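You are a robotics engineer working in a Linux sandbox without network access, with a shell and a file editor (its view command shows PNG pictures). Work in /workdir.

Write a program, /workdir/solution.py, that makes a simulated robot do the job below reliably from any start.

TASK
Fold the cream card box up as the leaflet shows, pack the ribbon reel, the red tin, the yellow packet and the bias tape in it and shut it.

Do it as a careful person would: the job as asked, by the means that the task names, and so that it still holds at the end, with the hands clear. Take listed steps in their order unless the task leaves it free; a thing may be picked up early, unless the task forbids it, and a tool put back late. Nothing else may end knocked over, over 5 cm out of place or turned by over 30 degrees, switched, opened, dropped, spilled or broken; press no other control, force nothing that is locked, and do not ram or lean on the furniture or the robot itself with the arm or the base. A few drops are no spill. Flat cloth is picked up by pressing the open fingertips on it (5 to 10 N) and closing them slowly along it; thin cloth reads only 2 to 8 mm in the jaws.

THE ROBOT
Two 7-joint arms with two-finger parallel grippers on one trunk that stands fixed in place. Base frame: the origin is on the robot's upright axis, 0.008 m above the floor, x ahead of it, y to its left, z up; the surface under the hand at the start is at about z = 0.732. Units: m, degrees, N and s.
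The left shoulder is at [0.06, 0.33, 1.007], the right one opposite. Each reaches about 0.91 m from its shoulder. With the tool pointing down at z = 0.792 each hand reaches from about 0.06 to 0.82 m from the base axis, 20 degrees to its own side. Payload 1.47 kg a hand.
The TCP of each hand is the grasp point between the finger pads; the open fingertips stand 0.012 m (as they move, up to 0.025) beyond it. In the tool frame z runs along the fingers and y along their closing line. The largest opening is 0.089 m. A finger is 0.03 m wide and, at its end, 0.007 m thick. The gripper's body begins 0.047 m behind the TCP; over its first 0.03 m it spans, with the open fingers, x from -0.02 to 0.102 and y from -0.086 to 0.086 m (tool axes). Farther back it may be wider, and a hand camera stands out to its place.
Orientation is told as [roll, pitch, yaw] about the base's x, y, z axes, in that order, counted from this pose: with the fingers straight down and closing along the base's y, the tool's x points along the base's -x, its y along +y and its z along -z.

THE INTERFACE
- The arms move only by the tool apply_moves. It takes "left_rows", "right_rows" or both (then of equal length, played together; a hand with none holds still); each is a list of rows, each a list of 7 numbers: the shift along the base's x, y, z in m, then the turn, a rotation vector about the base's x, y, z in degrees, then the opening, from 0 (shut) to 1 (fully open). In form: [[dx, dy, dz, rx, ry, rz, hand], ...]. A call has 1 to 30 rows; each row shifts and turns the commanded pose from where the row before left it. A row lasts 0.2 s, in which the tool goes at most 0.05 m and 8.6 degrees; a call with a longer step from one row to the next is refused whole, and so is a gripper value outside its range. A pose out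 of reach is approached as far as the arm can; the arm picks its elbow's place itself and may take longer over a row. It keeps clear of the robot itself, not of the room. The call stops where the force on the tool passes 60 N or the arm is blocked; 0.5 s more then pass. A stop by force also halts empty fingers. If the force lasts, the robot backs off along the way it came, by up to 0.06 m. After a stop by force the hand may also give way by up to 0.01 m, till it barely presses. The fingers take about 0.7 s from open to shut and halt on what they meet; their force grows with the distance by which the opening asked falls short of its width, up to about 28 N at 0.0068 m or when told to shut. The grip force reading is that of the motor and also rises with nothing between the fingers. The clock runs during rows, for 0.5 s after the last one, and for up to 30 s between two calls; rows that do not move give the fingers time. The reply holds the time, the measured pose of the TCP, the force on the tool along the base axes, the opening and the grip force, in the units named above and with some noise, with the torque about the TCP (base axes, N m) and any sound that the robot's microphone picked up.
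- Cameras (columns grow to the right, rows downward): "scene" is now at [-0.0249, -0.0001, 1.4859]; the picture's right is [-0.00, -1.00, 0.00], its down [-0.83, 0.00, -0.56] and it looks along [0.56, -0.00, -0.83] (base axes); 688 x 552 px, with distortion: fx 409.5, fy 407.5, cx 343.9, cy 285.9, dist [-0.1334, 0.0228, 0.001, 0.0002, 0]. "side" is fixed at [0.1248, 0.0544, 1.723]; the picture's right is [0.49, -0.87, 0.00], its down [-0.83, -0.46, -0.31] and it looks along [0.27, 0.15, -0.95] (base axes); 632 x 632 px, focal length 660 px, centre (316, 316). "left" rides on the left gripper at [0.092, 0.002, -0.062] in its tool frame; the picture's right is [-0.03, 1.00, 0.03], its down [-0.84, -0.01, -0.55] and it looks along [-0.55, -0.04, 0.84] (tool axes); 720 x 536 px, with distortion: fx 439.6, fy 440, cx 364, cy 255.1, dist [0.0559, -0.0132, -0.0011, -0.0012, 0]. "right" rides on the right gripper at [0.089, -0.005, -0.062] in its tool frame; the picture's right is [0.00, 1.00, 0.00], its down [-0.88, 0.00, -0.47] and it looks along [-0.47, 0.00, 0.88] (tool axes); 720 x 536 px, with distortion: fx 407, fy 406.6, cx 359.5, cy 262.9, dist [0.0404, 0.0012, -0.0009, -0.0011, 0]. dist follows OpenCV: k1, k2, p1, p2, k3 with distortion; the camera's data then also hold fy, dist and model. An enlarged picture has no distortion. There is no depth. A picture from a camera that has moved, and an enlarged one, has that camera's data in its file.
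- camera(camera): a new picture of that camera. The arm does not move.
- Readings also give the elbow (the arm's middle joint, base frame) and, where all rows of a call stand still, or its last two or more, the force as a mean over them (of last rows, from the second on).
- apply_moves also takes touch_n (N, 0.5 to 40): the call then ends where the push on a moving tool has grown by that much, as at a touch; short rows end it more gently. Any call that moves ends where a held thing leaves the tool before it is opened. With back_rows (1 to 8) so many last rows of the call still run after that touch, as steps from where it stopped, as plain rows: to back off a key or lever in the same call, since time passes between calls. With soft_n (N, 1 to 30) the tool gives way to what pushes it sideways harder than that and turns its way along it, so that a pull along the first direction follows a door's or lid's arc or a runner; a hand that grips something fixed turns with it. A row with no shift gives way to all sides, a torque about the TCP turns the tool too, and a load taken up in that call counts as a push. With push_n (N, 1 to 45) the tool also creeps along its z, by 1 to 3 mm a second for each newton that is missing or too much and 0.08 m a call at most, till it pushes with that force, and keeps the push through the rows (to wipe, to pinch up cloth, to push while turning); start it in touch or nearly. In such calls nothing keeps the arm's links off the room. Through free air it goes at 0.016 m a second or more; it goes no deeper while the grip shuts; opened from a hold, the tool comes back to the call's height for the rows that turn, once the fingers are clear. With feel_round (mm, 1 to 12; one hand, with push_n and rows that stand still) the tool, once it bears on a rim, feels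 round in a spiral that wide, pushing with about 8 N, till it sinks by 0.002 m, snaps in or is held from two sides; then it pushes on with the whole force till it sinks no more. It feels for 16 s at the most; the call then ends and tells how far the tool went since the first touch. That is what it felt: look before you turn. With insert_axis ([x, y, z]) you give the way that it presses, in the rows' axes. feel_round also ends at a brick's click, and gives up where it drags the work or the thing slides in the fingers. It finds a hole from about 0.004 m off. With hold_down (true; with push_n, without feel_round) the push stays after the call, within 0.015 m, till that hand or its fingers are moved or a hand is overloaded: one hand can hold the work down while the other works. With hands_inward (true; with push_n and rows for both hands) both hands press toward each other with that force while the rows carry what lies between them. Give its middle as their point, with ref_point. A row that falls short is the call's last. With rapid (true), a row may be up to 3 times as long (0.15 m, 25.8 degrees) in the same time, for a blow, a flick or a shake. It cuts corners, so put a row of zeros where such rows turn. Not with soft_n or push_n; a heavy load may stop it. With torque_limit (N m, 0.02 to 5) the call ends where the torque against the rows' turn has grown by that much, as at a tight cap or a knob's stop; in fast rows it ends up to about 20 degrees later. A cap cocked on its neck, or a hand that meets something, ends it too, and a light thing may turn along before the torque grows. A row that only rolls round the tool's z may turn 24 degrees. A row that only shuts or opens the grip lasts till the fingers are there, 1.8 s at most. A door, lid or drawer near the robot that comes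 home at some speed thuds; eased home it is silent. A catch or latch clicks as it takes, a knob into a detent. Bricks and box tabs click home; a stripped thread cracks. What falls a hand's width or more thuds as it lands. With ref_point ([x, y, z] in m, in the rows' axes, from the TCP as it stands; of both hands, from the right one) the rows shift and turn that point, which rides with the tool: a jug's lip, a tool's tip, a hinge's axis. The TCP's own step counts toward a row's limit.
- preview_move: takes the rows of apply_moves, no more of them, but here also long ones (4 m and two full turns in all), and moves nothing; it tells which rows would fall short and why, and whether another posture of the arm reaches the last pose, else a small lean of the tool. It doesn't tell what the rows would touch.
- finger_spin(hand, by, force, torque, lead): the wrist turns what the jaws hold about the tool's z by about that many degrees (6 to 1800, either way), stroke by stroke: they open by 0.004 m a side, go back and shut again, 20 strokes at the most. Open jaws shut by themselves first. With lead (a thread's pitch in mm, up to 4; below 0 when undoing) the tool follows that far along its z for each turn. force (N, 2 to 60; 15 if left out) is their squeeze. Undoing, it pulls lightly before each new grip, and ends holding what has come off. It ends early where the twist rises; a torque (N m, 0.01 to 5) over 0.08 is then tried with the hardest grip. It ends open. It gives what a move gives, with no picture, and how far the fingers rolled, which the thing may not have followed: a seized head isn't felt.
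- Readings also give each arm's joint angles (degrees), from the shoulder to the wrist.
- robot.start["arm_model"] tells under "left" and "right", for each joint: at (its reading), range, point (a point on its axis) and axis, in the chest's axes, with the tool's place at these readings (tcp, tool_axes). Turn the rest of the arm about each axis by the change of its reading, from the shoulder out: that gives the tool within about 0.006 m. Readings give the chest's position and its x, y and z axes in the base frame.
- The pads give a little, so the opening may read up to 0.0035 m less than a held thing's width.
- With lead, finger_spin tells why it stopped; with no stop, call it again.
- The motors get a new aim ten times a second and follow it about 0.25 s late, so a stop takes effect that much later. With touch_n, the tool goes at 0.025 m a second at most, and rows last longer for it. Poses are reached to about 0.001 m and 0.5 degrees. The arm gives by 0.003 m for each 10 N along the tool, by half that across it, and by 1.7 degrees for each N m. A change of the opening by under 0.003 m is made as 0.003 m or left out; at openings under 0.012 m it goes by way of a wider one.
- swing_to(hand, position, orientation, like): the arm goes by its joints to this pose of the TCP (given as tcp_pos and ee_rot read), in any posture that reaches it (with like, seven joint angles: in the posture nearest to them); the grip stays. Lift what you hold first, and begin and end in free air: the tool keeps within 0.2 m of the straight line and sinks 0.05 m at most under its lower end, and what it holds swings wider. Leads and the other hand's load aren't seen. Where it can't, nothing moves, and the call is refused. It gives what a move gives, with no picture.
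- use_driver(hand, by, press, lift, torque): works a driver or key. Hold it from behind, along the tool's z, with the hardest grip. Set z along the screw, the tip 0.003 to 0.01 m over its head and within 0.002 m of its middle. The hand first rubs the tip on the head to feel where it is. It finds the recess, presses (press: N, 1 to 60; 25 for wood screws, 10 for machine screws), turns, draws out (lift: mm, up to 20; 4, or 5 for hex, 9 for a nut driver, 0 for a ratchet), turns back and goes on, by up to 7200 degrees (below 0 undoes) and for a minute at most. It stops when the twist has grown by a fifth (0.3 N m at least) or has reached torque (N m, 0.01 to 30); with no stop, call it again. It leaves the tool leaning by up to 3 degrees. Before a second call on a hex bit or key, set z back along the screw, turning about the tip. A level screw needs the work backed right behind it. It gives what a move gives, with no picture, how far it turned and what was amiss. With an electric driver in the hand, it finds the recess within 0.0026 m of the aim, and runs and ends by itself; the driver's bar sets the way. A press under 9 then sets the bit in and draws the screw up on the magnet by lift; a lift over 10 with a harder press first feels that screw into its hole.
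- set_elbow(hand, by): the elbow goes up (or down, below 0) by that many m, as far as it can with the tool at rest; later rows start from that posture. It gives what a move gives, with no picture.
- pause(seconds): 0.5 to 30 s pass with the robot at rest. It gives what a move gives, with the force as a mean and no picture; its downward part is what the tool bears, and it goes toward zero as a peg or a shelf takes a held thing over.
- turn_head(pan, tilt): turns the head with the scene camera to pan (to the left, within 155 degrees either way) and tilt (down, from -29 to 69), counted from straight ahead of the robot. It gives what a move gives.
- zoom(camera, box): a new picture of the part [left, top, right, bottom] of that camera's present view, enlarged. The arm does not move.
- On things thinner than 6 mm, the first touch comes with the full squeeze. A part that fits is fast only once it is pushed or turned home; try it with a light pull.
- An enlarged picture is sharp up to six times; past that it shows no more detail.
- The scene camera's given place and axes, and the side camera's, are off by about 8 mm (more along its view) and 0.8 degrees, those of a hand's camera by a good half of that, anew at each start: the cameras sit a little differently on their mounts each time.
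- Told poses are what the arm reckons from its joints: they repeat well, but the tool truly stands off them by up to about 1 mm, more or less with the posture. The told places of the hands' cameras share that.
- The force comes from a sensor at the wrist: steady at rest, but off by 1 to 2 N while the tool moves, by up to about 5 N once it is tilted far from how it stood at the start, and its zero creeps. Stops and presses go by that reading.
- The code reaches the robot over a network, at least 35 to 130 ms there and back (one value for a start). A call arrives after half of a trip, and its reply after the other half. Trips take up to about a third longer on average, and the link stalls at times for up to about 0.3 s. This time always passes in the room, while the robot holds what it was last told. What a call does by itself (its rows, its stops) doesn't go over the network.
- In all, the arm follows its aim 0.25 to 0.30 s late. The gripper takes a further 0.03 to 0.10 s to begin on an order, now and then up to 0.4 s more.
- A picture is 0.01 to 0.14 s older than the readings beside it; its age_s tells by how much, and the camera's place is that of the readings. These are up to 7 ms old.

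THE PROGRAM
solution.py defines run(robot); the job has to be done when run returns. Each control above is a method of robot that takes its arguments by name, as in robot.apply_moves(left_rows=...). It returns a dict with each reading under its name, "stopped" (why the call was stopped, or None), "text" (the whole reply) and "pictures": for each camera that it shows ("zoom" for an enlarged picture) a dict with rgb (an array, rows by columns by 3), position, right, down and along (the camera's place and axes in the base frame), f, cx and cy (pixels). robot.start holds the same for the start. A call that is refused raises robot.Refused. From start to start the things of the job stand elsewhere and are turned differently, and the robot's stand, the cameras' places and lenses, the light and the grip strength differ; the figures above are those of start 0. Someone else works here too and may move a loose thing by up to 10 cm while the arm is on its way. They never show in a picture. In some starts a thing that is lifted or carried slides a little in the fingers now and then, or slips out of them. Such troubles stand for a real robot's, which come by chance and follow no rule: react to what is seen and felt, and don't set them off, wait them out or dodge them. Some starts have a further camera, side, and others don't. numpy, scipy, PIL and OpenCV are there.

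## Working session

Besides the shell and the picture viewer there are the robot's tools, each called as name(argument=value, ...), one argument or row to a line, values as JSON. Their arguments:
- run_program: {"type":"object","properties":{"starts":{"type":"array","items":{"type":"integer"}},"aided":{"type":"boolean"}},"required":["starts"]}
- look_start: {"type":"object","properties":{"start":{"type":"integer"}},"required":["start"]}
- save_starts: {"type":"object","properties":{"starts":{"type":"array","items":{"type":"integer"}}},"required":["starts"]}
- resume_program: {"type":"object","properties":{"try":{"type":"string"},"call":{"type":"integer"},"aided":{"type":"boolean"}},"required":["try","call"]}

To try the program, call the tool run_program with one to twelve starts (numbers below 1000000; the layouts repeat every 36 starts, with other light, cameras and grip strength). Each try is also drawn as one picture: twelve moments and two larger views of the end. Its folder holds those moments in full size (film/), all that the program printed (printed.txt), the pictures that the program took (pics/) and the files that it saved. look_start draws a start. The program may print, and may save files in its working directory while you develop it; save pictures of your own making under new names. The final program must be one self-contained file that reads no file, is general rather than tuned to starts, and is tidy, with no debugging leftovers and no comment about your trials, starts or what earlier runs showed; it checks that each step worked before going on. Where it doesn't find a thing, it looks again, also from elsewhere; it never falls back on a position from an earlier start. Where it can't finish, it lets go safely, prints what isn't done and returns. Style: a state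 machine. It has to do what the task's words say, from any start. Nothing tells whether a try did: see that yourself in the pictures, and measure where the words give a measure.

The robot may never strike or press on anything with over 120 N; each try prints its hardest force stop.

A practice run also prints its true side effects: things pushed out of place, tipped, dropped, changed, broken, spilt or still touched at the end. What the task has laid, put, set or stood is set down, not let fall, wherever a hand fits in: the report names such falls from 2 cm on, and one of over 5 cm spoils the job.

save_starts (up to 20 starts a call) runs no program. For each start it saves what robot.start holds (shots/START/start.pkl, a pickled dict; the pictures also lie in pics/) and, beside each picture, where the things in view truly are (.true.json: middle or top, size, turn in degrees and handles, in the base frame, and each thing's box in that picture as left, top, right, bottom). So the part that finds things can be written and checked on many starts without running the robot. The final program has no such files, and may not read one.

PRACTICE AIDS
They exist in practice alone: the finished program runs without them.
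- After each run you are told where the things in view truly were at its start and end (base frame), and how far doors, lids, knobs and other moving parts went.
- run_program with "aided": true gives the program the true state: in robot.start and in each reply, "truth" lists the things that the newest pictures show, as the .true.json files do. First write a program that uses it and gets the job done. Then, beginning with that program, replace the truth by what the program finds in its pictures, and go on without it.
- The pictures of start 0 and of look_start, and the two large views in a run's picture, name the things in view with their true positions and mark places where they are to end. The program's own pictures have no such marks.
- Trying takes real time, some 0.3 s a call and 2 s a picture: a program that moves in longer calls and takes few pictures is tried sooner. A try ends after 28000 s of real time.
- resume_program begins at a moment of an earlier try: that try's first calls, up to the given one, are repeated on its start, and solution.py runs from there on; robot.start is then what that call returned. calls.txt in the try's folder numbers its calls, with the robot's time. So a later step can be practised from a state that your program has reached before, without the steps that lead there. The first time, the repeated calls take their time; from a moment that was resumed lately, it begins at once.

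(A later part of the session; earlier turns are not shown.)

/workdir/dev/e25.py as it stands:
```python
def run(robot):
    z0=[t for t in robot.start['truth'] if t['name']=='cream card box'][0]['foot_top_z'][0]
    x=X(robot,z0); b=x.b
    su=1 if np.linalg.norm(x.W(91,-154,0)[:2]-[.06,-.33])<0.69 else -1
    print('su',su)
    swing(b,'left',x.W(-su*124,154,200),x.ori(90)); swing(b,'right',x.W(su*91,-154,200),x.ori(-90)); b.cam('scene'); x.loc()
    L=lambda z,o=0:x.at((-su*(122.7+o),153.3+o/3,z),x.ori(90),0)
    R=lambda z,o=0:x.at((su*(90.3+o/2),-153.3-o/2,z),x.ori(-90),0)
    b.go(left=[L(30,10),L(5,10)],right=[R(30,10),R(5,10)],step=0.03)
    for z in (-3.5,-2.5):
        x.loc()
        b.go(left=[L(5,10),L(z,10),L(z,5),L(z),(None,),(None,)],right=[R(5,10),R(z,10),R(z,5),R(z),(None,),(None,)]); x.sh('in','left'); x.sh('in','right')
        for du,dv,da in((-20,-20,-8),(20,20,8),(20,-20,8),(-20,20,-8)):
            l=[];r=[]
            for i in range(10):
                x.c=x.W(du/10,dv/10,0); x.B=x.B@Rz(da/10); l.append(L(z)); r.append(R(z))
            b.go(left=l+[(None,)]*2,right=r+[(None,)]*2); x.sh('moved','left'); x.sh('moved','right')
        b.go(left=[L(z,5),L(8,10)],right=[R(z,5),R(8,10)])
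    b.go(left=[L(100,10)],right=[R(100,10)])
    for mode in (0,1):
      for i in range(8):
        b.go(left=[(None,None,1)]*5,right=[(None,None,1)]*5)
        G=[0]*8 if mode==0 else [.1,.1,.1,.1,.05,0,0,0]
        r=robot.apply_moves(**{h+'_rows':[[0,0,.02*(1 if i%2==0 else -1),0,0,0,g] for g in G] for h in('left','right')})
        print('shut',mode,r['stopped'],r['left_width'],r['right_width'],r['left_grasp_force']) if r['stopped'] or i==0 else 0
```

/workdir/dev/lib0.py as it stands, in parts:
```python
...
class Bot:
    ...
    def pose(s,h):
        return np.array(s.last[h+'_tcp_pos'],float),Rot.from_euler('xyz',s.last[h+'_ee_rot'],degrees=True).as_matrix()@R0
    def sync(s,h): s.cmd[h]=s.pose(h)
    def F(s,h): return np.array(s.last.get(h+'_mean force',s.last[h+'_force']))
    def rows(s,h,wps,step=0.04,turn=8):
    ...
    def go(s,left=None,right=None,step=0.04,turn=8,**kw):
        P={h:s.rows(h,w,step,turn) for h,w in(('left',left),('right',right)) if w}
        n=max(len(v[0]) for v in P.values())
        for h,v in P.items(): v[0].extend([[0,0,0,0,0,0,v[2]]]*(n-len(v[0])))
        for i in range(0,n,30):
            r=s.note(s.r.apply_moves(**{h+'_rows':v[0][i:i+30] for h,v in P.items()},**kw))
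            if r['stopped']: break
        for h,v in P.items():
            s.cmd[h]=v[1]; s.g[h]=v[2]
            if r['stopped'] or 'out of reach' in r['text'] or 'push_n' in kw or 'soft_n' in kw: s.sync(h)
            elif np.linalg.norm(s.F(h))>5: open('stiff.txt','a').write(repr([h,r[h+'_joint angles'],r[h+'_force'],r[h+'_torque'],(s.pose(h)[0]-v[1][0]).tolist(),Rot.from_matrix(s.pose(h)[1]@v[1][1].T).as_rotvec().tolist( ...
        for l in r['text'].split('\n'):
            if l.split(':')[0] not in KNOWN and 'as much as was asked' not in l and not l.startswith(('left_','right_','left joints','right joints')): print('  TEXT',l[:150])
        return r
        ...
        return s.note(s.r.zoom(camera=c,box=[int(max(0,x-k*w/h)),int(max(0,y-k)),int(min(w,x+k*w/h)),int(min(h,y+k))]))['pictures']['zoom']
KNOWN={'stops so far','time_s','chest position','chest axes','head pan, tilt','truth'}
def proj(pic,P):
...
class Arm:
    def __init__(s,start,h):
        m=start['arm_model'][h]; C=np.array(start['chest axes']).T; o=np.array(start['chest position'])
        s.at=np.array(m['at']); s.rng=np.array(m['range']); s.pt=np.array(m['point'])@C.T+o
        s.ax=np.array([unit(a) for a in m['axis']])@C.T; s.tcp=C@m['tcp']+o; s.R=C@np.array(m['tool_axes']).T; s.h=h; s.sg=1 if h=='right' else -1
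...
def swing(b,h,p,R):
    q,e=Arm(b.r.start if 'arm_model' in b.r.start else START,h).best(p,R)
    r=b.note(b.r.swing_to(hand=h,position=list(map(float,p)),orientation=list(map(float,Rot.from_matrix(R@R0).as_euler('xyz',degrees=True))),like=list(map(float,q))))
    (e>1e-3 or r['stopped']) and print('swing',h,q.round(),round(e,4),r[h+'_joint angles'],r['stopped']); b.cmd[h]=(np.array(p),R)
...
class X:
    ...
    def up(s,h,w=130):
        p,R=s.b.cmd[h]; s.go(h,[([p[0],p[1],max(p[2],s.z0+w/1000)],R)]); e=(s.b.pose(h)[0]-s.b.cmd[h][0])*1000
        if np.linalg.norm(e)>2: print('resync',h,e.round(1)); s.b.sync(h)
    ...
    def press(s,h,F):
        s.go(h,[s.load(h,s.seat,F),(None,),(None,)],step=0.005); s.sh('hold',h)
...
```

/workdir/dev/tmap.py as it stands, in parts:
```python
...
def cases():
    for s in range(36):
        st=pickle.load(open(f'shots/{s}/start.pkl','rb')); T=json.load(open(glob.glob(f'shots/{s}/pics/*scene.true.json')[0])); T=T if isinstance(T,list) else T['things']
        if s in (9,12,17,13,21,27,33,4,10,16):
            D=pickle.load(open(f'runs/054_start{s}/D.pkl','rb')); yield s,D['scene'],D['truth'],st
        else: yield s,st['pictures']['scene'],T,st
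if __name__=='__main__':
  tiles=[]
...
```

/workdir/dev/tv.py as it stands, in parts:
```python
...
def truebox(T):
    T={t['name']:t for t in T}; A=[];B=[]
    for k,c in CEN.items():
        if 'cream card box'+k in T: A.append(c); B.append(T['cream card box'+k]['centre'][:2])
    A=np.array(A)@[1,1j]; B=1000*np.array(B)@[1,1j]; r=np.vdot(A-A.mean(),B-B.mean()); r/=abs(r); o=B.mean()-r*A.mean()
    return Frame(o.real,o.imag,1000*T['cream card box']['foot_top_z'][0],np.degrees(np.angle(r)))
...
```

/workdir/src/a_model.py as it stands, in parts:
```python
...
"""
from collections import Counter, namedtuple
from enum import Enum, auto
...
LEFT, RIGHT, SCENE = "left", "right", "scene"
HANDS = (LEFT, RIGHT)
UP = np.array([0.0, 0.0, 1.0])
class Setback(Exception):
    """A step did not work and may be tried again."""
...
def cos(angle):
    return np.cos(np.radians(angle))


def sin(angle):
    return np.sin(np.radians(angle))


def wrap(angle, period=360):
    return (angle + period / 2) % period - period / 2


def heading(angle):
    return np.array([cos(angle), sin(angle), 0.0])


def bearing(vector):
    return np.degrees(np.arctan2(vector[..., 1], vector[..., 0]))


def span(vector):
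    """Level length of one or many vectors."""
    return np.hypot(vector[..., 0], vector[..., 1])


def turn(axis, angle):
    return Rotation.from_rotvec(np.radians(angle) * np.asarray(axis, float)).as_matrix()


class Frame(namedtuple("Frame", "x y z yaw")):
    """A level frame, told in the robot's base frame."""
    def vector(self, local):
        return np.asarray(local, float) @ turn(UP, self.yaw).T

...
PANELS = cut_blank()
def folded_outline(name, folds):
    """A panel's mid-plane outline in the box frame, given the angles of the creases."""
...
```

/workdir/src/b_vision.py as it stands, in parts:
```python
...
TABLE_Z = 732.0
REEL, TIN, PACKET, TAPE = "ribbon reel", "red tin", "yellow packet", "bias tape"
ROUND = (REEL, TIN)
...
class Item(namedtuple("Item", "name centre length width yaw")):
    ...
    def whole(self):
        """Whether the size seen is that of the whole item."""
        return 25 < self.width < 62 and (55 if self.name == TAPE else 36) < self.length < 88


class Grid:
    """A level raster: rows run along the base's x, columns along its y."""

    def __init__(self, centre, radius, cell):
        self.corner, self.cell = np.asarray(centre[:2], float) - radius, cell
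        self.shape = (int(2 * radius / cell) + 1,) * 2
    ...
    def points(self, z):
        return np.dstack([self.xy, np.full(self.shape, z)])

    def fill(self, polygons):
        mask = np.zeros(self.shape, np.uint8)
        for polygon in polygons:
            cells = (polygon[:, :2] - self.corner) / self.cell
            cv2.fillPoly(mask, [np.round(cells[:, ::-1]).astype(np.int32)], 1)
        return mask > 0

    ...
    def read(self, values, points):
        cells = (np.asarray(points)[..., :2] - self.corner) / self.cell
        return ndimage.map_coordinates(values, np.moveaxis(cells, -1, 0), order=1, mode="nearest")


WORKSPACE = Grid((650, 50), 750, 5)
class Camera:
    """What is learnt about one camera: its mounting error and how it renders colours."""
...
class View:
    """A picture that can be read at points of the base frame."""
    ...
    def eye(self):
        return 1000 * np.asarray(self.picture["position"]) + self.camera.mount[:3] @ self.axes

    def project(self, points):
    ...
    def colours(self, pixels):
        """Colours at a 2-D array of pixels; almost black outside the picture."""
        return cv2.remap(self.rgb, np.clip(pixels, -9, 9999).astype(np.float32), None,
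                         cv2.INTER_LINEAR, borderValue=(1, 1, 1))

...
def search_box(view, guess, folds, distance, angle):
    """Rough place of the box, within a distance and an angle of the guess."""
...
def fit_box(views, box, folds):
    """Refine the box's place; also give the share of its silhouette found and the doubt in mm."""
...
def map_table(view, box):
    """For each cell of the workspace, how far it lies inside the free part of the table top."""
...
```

```bash
cd /workdir
cat > src/c_arms.py <<'E'


# ---------------------------------------------------------------- the arms

OPEN, SHUT = 88.9, 0.0
UPRIGHT = np.zeros(3)
SHOULDER = {LEFT: np.array([60.0, 330.0, 1007.0]), RIGHT: np.array([60.0, -330.0, 1007.0])}
JOINT_GIVE = np.array([1.3, 0.85, 0.7, 1.15, 2.5, 2.15, 2.0]) * 1e-6
TOOL_GIVE = 0.135
MAX_ROWS = 30


def tip_length(opening):
    """How far the fingertips stand beyond the TCP; the fingers swing on links."""
    return np.sqrt(55 ** 2 - (opening / 2 - 9) ** 2) - 30


def wrist_twist(hand, position, facing):
    """How far the hand is turned from facing away from its shoulder."""
    return wrap(facing - bearing(position - SHOULDER[hand]))


def within_reach(hand, position, reach):
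    """The position, drawn toward the shoulder if it is too far off."""
    arm = (position - SHOULDER[hand]) * (1, 1, 0)
    return position - arm * max(0, 1 - reach / span(arm))


class Pose(namedtuple("Pose", "position facing lean opening")):
    """A TCP pose.  The hand's camera is on the side that it faces; lean is a
    level vector, in degrees, toward which the wrist leans over the fingers."""

    @classmethod
    def from_readings(cls, readings, hand):
        axes = Rotation.from_euler("xyz", readings[hand + "_ee_rot"], degrees=True).as_matrix()
        lean = heading(bearing(axes[:, 2])) * np.degrees(np.arctan2(span(axes[:, 2]), axes[2, 2]))
        facing = bearing(-axes[:, 0] @ turn(np.cross(UP, lean), 1))
        return cls(1000 * np.array(readings[hand + "_tcp_pos"]), facing, lean,
                   1000 * readings[hand + "_width"])

    @property
    def axes(self):
        return turn(np.cross(UP, self.lean), 1) @ turn(UP, self.facing) @ np.diag([1, -1, -1])

    def shifted(self, shift):
        return self._replace(position=self.position + shift)

    def no_lower_than(self, z):
        return self.shifted(UP * max(0, z - self.position[2]))


class Tip(namedtuple("Tip", "frame facing opening lean aside", defaults=(SHUT, UPRIGHT, 0.0))):
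    """A spot level with the fingertips, aside along the closing line, guided in some frame."""

    def at(self, point, **changes):
        tip = self._replace(**changes)
        pose = Pose(tip.frame.point(point), tip.frame.yaw + tip.facing,
                    tip.frame.vector(tip.lean), tip.opening)
        return pose.shifted(-pose.axes @ (0, tip.aside, tip_length(tip.opening)))

    def where(self, pose):
        return self.frame.local(pose.position + pose.axes @ (0, self.aside, tip_length(self.opening)))


class Arms:
    """Moves the hands along lists of poses and keeps track of what was last commanded."""

    def __init__(self, robot):
        self.robot, self.start = robot, robot.start
        self.readings = dict(robot.start)
        self.aim = {hand: self.pose(hand) for hand in HANDS}
        self.carrying = False
        self.clicks = 0

    def call(self, control, **arguments):
        try:
            reply = getattr(self.robot, control)(**arguments)
        except self.robot.Refused as refusal:
            raise Setback(f"{control} was refused: {refusal}") from refusal
        self.readings.update(reply)
        for hand in HANDS:
            if hand + "_mean force" in reply:
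                self.readings[hand + "_force"] = reply[hand + "_mean force"]
        self.clicks += str(reply.get("heard")).count("click")
        return reply

    def pose(self, hand):
        return Pose.from_readings(self.readings, hand)

    def force(self, hand):
        return np.array(self.readings[hand + "_force"])

    def compliance(self, hand):
        """How far the hand gives way to a force, in mm/N, in the arm's present posture."""
        model = self.start["arm_model"][hand]
        turns = np.subtract(self.readings[hand + "_joint angles"], model["at"])
        frame, origin, joints = np.array(self.start["chest axes"]).T, np.zeros(3), []
        for axis, point, angle in zip(model["axis"], 1000 * np.array(model["point"]), turns):
            pivot = origin + frame @ point
            joints.append((frame @ axis, pivot))
            frame = frame @ turn(axis, angle)
            origin = pivot - frame @ point
        tcp = origin + frame @ model["tcp"] * 1000
        jacobian = np.array([np.cross(axis, tcp - pivot) for axis, pivot in joints])
        along = self.pose(hand).axes[:, 2]
        return (jacobian.T * JOINT_GIVE) @ jacobian + TOOL_GIVE * (np.eye(3) + np.outer(along, along))

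    def against(self, hand, pose, force):
        """What to command so that the hand stands at the pose while that force acts on it."""
        return pose.shifted(-self.compliance(hand) @ force)

    def resync(self, hand):
        self.aim[hand] = self.pose(hand)._replace(opening=self.aim[hand].opening)

    def track(self, hand, path, pace, swivel):
        """One pose for each row; turns go the way round that the wrist allows."""
        poses = [self.aim[hand]]
        for goal in path:
            start = poses[-1]
            shift, tilt = goal.position - start.position, goal.lean - start.lean
            spin = wrap(goal.facing - start.facing)
            if abs(spin) > 30:
                twist = (wrist_twist(hand, goal.position, goal.facing)
                         - wrist_twist(hand, start.position, start.facing))
                spin = twist + wrap(spin - twist)
            rows = max(np.linalg.norm(shift) / pace, np.hypot(spin, span(tilt)) / swivel)
            for share in np.linspace(0, 1, max(1, int(np.ceil(rows - 1e-6))) + 1)[1:]:
                poses.append(Pose(start.position + share * shift, start.facing + share * spin,
                                  start.lean + share * tilt, goal.opening))
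        return poses[1:]

    def rows(self, hand, poses):
        return [[*((b.position - a.position) / 1000).tolist(),
                 *Rotation.from_matrix(b.axes @ a.axes.T).as_rotvec(degrees=True).tolist(),
                 float(np.clip(b.opening / OPEN, 0, 1))]
                for a, b in zip([self.aim[hand]] + poses, poses)]

    def move_both(self, paths, pace=40, swivel=8, settle=0, **options):
        """Play the hands' paths together, then stand for some rows.  True if a touch ended it."""
        tracks = {hand: self.track(hand, path, pace, swivel) for hand, path in paths.items()}
        count, played = max(map(len, tracks.values())) + settle, 0
        tracks = {hand: track + track[-1:] * (count - len(track)) for hand, track in tracks.items()}
        while played < count:
            rows = {hand + "_rows": self.rows(hand, track[played:played + MAX_ROWS])
                    for hand, track in tracks.items()}
            reply = self.call("apply_moves", **rows, **options)
            stop = re.search(r"stopped in row (\d+)", reply["text"])
            played = min(count, played + (int(stop[1]) if stop else MAX_ROWS))
            for hand, track in tracks.items():
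                self.aim[hand] = track[played - 1]
            if reply["stopped"]:
                if self.take_stop(reply, list(paths)):
                    return True
            elif "out of reach" in reply["text"]:
                self.take_shortfall(paths)
        return False

    def move(self, hand, path, **options):
        return self.move_both({hand: path}, **options)

    def take_stop(self, reply, moving):
        """A stop resets the commanded poses, and so may also end the other hand's press."""
        slack = {hand: [self.aim[hand]] for hand in HANDS
                 if hand not in moving and self.lag(hand) > 8 and np.linalg.norm(self.force(hand)) < 8}
        for hand in moving + list(slack):
            self.resync(hand)
        touched = "as much as was asked" in reply["text"]
        if not touched and (self.carrying or "held thing left" not in reply["text"]):
            raise Setback(f"the move was stopped: {reply['stopped']}")
        if slack:
            self.move_both(slack, pace=5)
        return touched

    def take_shortfall(self, moving):
        short = [hand for hand in moving if self.lag(hand) > 15]
        for hand in moving:
            self.resync(hand)
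        if short:
            raise Setback(f"the {short[0]} hand could not get there")

    def lag(self, hand):
        return np.linalg.norm(self.pose(hand).position - self.aim[hand].position)

    def rise(self, hand, z):
        self.move(hand, [self.aim[hand].no_lower_than(z)])

    def travel(self, hand, goal, z):
        """Go up to height z, across, and down to a goal in free air."""
        above = goal.no_lower_than(z)
        self.move(hand, [self.aim[hand].no_lower_than(z)] * 2 + [above], settle=1)
        if self.lag(hand) > 1.5:
            self.resync(hand)
        if np.linalg.norm(goal.position - self.aim[hand].position) > 0.1:
            self.move(hand, [goal], pace=20)

    def stand_aside(self, hand):
        """Swing the hand beside its shoulder, out of the head's view and with the elbow up."""
        side = np.sign(SHOULDER[hand][1])
        self.call("swing_to", hand=hand, position=[0.28, 0.47 * side, 1.02],
                  orientation=[0, 0, -90 * side], like=[-33, -44, 0, 145, 0, 79, 57])
        self.resync(hand)
E
sed -i 's/^from collections import/import re\nfrom collections import/' src/a_model.py
cat > src/d_plan.py <<'E'


# ---------------------------------------------------------------- planning the table

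# Zones are lists of rectangles in the box frame: half width in u, least and greatest v.
# reaches: a hand, a point that it works at, its facing there, its greatest distance from the shoulder.
# supports: a point, and how far inside the free table top it has to lie.
Stage = namedtuple("Stage", "card work reaches supports")
TRAY_STAGE = Stage(
    card=[(143, -142, 158), (100, -212, 0), (130, 0, 335)],
    work=[(165, -160, 160), (100, -205, 0), (35, -228, 0)],
    reaches=[(RIGHT, (86, -48), -90, 690), (RIGHT, (0, -30), -90, 640), (RIGHT, (-86, -48), -90, 690),
             (LEFT, (130, 40), 90, 690), (LEFT, (0, 45), 90, 640), (LEFT, (-100, 38), 90, 690)],
    supports=[((0, -60), 85), ((0, 60), 85), ((0, -138), 50), ((0, 200), 20),
              ((165, -160), 15), ((165, 0), 15), ((165, 160), 15), ((130, 280), 15), ((65, 335), 10)])
LID_STAGE = Stage(
    card=[(95, -110, 135), (130, 135, 335)],
    work=[(155, 200, 280), (35, 0, 355)],
    reaches=[(RIGHT, (0, 168), -90, 650), (LEFT, (90, 238), 90, 690), (LEFT, (-90, 238), 90, 690),
             (LEFT, (0, 380), 0, 690), (LEFT, (0, 0), 0, 690)],
    supports=[((0, -60), 85), ((0, 60), 85), ((0, 168), 60), ((0, 280), 30),
              ((100, -90), 20), ((155, 140), 15), ((155, 280), 15), ((65, 355), 10)])
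MAX_TWIST = 158
MIN_REACH, UPRIGHT_REACH = 270, 670


def outside(zone, place, points):
    """How far points lie outside a zone; place is x, y, z and yaw, each a number or an array."""
    x, y, _, yaw = place
    dx, dy = points[..., 0] - x, points[..., 1] - y
    u, v = dx * cos(yaw) + dy * sin(yaw), dy * cos(yaw) - dx * sin(yaw)
    return np.min([np.hypot(np.maximum(abs(u) - half, 0), v - np.clip(v, low, high))
                   for half, low, high in zone], axis=0)


def clearance(stage, box, place, points):
    """How clear points stay of sliding the box to a place and of working on it there."""
    way = [[a + share * (b - a) for a, b in zip(box, place)] for share in np.linspace(0, 1, 6)]
    return np.min([outside(stage.work, place, points)]
                  + [outside(stage.card, step, points) for step in way], axis=0)


def choose_place(stage, box, room, items):
    """Where the box should lie for a stage: in reach, on the table, with little to clear away."""
    grid = np.mgrid[330:700:10, -150:300:10, -45:46:5].reshape(3, -1)
    x, y, yaw = np.c_[(box.x, box.y, box.yaw), grid]

    def spot(u, v):
        return np.stack([x + u * cos(yaw) - v * sin(yaw), y + u * sin(yaw) + v * cos(yaw), 0 * x], -1)

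    fault = sum(np.maximum(margin - WORKSPACE.read(room, spot(*point)), 0)
                for point, margin in stage.supports)
    for hand, point, facing, reach in stage.reaches:
        distance = span(spot(*point) - SHOULDER[hand])
        fault += abs(distance - np.clip(distance, MIN_REACH, reach))
        fault += 5 * np.maximum(abs(wrist_twist(hand, spot(*point), yaw + facing)) - MAX_TWIST, 0)
    slide = np.hypot(x - box.x, y - box.y) + 2 * abs(yaw - box.yaw)
    cost = 10 * fault + 0.3 * slide + 40 * (slide > 0) + abs(yaw - 5)
    for item in items:
        cost += 40 * (clearance(stage, box, (x, y, box.z, yaw), item.centre) < item.length / 2 + 8)
    best = cost.argmin()
    return Frame(x[best], y[best], box.z, yaw[best])


def choose_parking(item, others, room, clear):
    """A free spot on the table for an item; clear tells each cell's distance from the box's way."""
    cells = WORKSPACE.points(item.centre[2])
    distance = span(cells - SHOULDER[RIGHT])
    fault = np.maximum(item.length / 2 + 25 - clear, 0) + 3 * np.maximum(60 - room, 0)
    fault += abs(distance - np.clip(distance, MIN_REACH, UPRIGHT_REACH - 20))
    for other in others:
        fault += np.maximum((item.length + other.length) / 2 + 35 - span(cells - other.centre), 0)
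    cost = 20 * fault + span(cells - item.centre)
    return cells[np.unravel_index(cost.argmin(), cost.shape)]


Grasp = namedtuple("Grasp", "facing pitch width opening")


def choose_grasp(item, others, room, walls):
    """How to take an item so that the fingers have space; walls gives the distance from the box."""
    if item.name in ROUND:
        options = [(facing, item.width) for facing in range(0, 360, 15)]
    else:
        options = [(item.yaw + quarter, item.length if quarter % 180 else item.width)
                   for quarter in range(0, 360, 90)]
    excess = max(0, span(item.centre - SHOULDER[RIGHT]) - UPRIGHT_REACH)
    ranked = []
    for facing, width in options:
        twist = wrist_twist(RIGHT, item.centre, facing)
        pitch = -min(35, excess / 3.5 / cos(twist)) if abs(twist) < 60 and excess > 15 else 0
        short = max(0, excess - 15 + 3.5 * pitch * cos(twist))
        hand = Frame(*item.centre, facing)
        for gap in (12, 8, 5):
            opening = min(OPEN, width + 2 * gap)
            fingers = hand.point([(x, side * (opening / 2 + y), 0)
                                  for x in (-15, 0, 15) for y in (0, 13) for side in (1, -1)])
            space = min([walls(fingers).min()] + [other.distance(fingers).min() for other in others])
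            cost = (30 * max(0, 5 - space) + 10 * short + 10 * max(0, abs(twist) - MAX_TWIST)
                    + 2 * max(0, -25 - WORKSPACE.read(room, hand.point([(110, 0, 0)]))[0])
                    + 3 * (width - opening) + 100 * (width > item.width) + 0.1 * abs(twist + 90))
            ranked.append((cost, Grasp(facing, pitch, width, opening)))
    return min(ranked)[1]
E
python3 - <<'E'
s=open('/workdir/src/b_vision.py').read()
s=s.replace('''< self.length < 88
''','''< self.length < 88

    def distance(self, points):
        local = abs(Frame(*self.centre, self.yaw).local(points))
        if self.name in ROUND:
            return span(local) - self.length / 2
        return np.maximum(local[..., 0] - self.length / 2, local[..., 1] - self.width / 2)
''')
open('/workdir/src/b_vision.py','w').write(s)
E
cat > dev/tplan.py <<'E'
exec(open('dev/tmap.py').read().split("if __name__==")[0])
exec(open('src/c_arms.py').read()+open('src/d_plan.py').read())
tiles=[]
for s,pic,T,st in cases():
    tb=truebox(T); v=View(Camera(1),pic); box=search_box(v,Frame(520,100,TABLE_Z,0),{},350,180); box,_,_=fit_box([v],box,{})
    v.camera.mount[:3]=v.axes@(np.array(tb)-box)[:3]; box=tb; room=map_table(v,box); t0=time.time()
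    items={t['name']:Item(t['name'],np.array([*(1000*np.array(t['centre'][:2])),box.z]),1000*t['size'][0],1000*t['size'][1],t['yaw']) for t in T if t['name'] in(REEL,TIN,PACKET,TAPE)}
    A=choose_place(TRAY_STAGE,box,room,items.values()); B=choose_place(LID_STAGE,A,room,items.values())
    clear=lambda p:np.minimum(clearance(TRAY_STAGE,box,A,p),clearance(LID_STAGE,A,B,p))
    im=np.clip(v.colours(v.project(WORKSPACE.points(box.z)))-10,0,255).astype(np.uint8)
    px=lambda p:np.round((np.array(p)[...,:2]-WORKSPACE.corner)/5).astype(np.int32)[...,::-1]
    o=''
    for n,it in list(items.items()):
        oth=[i for i in items.values() if i.name!=n]; g=choose_grasp(it,oth,room,lambda p:p[:,0]*0+99)
        if g.pitch or g.width>it.width or g.opening-g.width<23: o+=' [%s p%.0f gap%.0f %s]'%(n,g.pitch,(g.opening-g.width)/2,'long'*int(g.width>it.width))
        if clear(it.centre)<it.length/2+8:
            p=choose_parking(it,oth,room,clear(WORKSPACE.xy)); items[n]=it._replace(centre=p); o+=' P'
            cv2.line(im,px(it.centre).tolist(),px(p).tolist(),(255,255,0)); cv2.circle(im,px(p).tolist(),6,(255,255,0))
    for F,c,N in((A,(255,0,0),list(PANELS)),(B,(0,0,255),['floor','back','lid','flap',('wing',1),('wing',-1)])):
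        m=WORKSPACE.fill([F.point(folded_outline(n,{})) for n in N]); im[m^ndimage.binary_erosion(m)]=c
    f=lambda F:'%.0f,%.0f,%.0f'%(F.x,F.y,F.yaw)
    print(s,f(box),'=' if A==box else f(A),'=' if A==B else f(B),o)
    im=np.ascontiguousarray(im[40:230,20:280][::-1,::-1]); cv2.putText(im,str(s),(2,14),0,.5,(0,255,0)); tiles.append(im)
print(time.time()-t0)
cv2.imwrite('m.png',np.vstack([np.hstack(tiles[i:i+6]) for i in range(0,36,6)])[...,::-1])
E
python3 dev/tplan.py
```

```text
0 425,212,13 = 450,30,10  P P
1 367,105,-10 360,100,5 440,40,5  P P
2 477,150,-21 450,160,-10 410,40,-5  P
3 369,229,-17 420,230,-5 490,10,10 
4 502,-19,2 480,-20,5 =  P P
5 464,263,-12 430,220,5 440,40,5  P
6 394,188,-4 400,170,0 410,20,0  P [yellow packet p0 gap5 ] P
7 411,47,-9 410,50,0 420,40,0 
8 396,174,20 410,180,5 380,50,-10 
9 403,151,9 = 440,40,5 
10 545,135,18 520,120,5 550,40,35  [red tin p-33 gap12 ] P P
11 480,96,33 490,130,5 470,30,10  P
12 416,115,-1 = 440,40,5  P
13 578,169,0 530,120,0 550,-20,15  P P [bias tape p-23 gap12 ]
14 379,40,-4 360,50,5 430,20,5  P P
15 582,198,-53 530,140,-10 520,-10,10  P
16 600,146,-1 540,110,0 540,-50,5  [ribbon reel p-20 gap12 ] P P [bias tape p-35 gap11 long]
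17 554,186,-35 520,150,-10 550,-40,10  P P
18 600,151,-55 550,110,-5 610,-50,25  P P
19 439,161,6 = 380,50,-10  P P
20 550,172,-7 510,140,5 440,40,5  P P
21 576,166,8 520,120,5 520,-30,5  P P
22 445,124,-7 = 440,40,5  [yellow packet p0 gap12 long]
23 485,160,-13 490,170,0 510,10,15  P
24 599,170,14 520,120,5 470,10,0  [yellow packet p0 gap12 long] P
25 482,165,35 460,190,5 440,40,5  P P
26 540,165,-4 510,150,0 490,20,10  [red tin p-35 gap12 ] P
27 526,139,-79 480,170,-10 580,0,30  P
28 602,214,-11 510,140,5 490,30,15  P P
29 409,264,-11 420,220,-5 410,40,-5  P
30 515,163,31 500,150,5 440,40,5  P [bias tape p-10 gap12 ]
31 474,109,11 = 440,40,5  P
32 481,97,9 = 470,30,10  P P [yellow packet p-26 gap12 ]
33 653,178,-24 550,110,-10 490,-30,-5  P P P
34 413,151,13 = 410,40,-5 
35 605,188,-12 540,120,-5 540,-50,5  P P
0.30827784538269043
```

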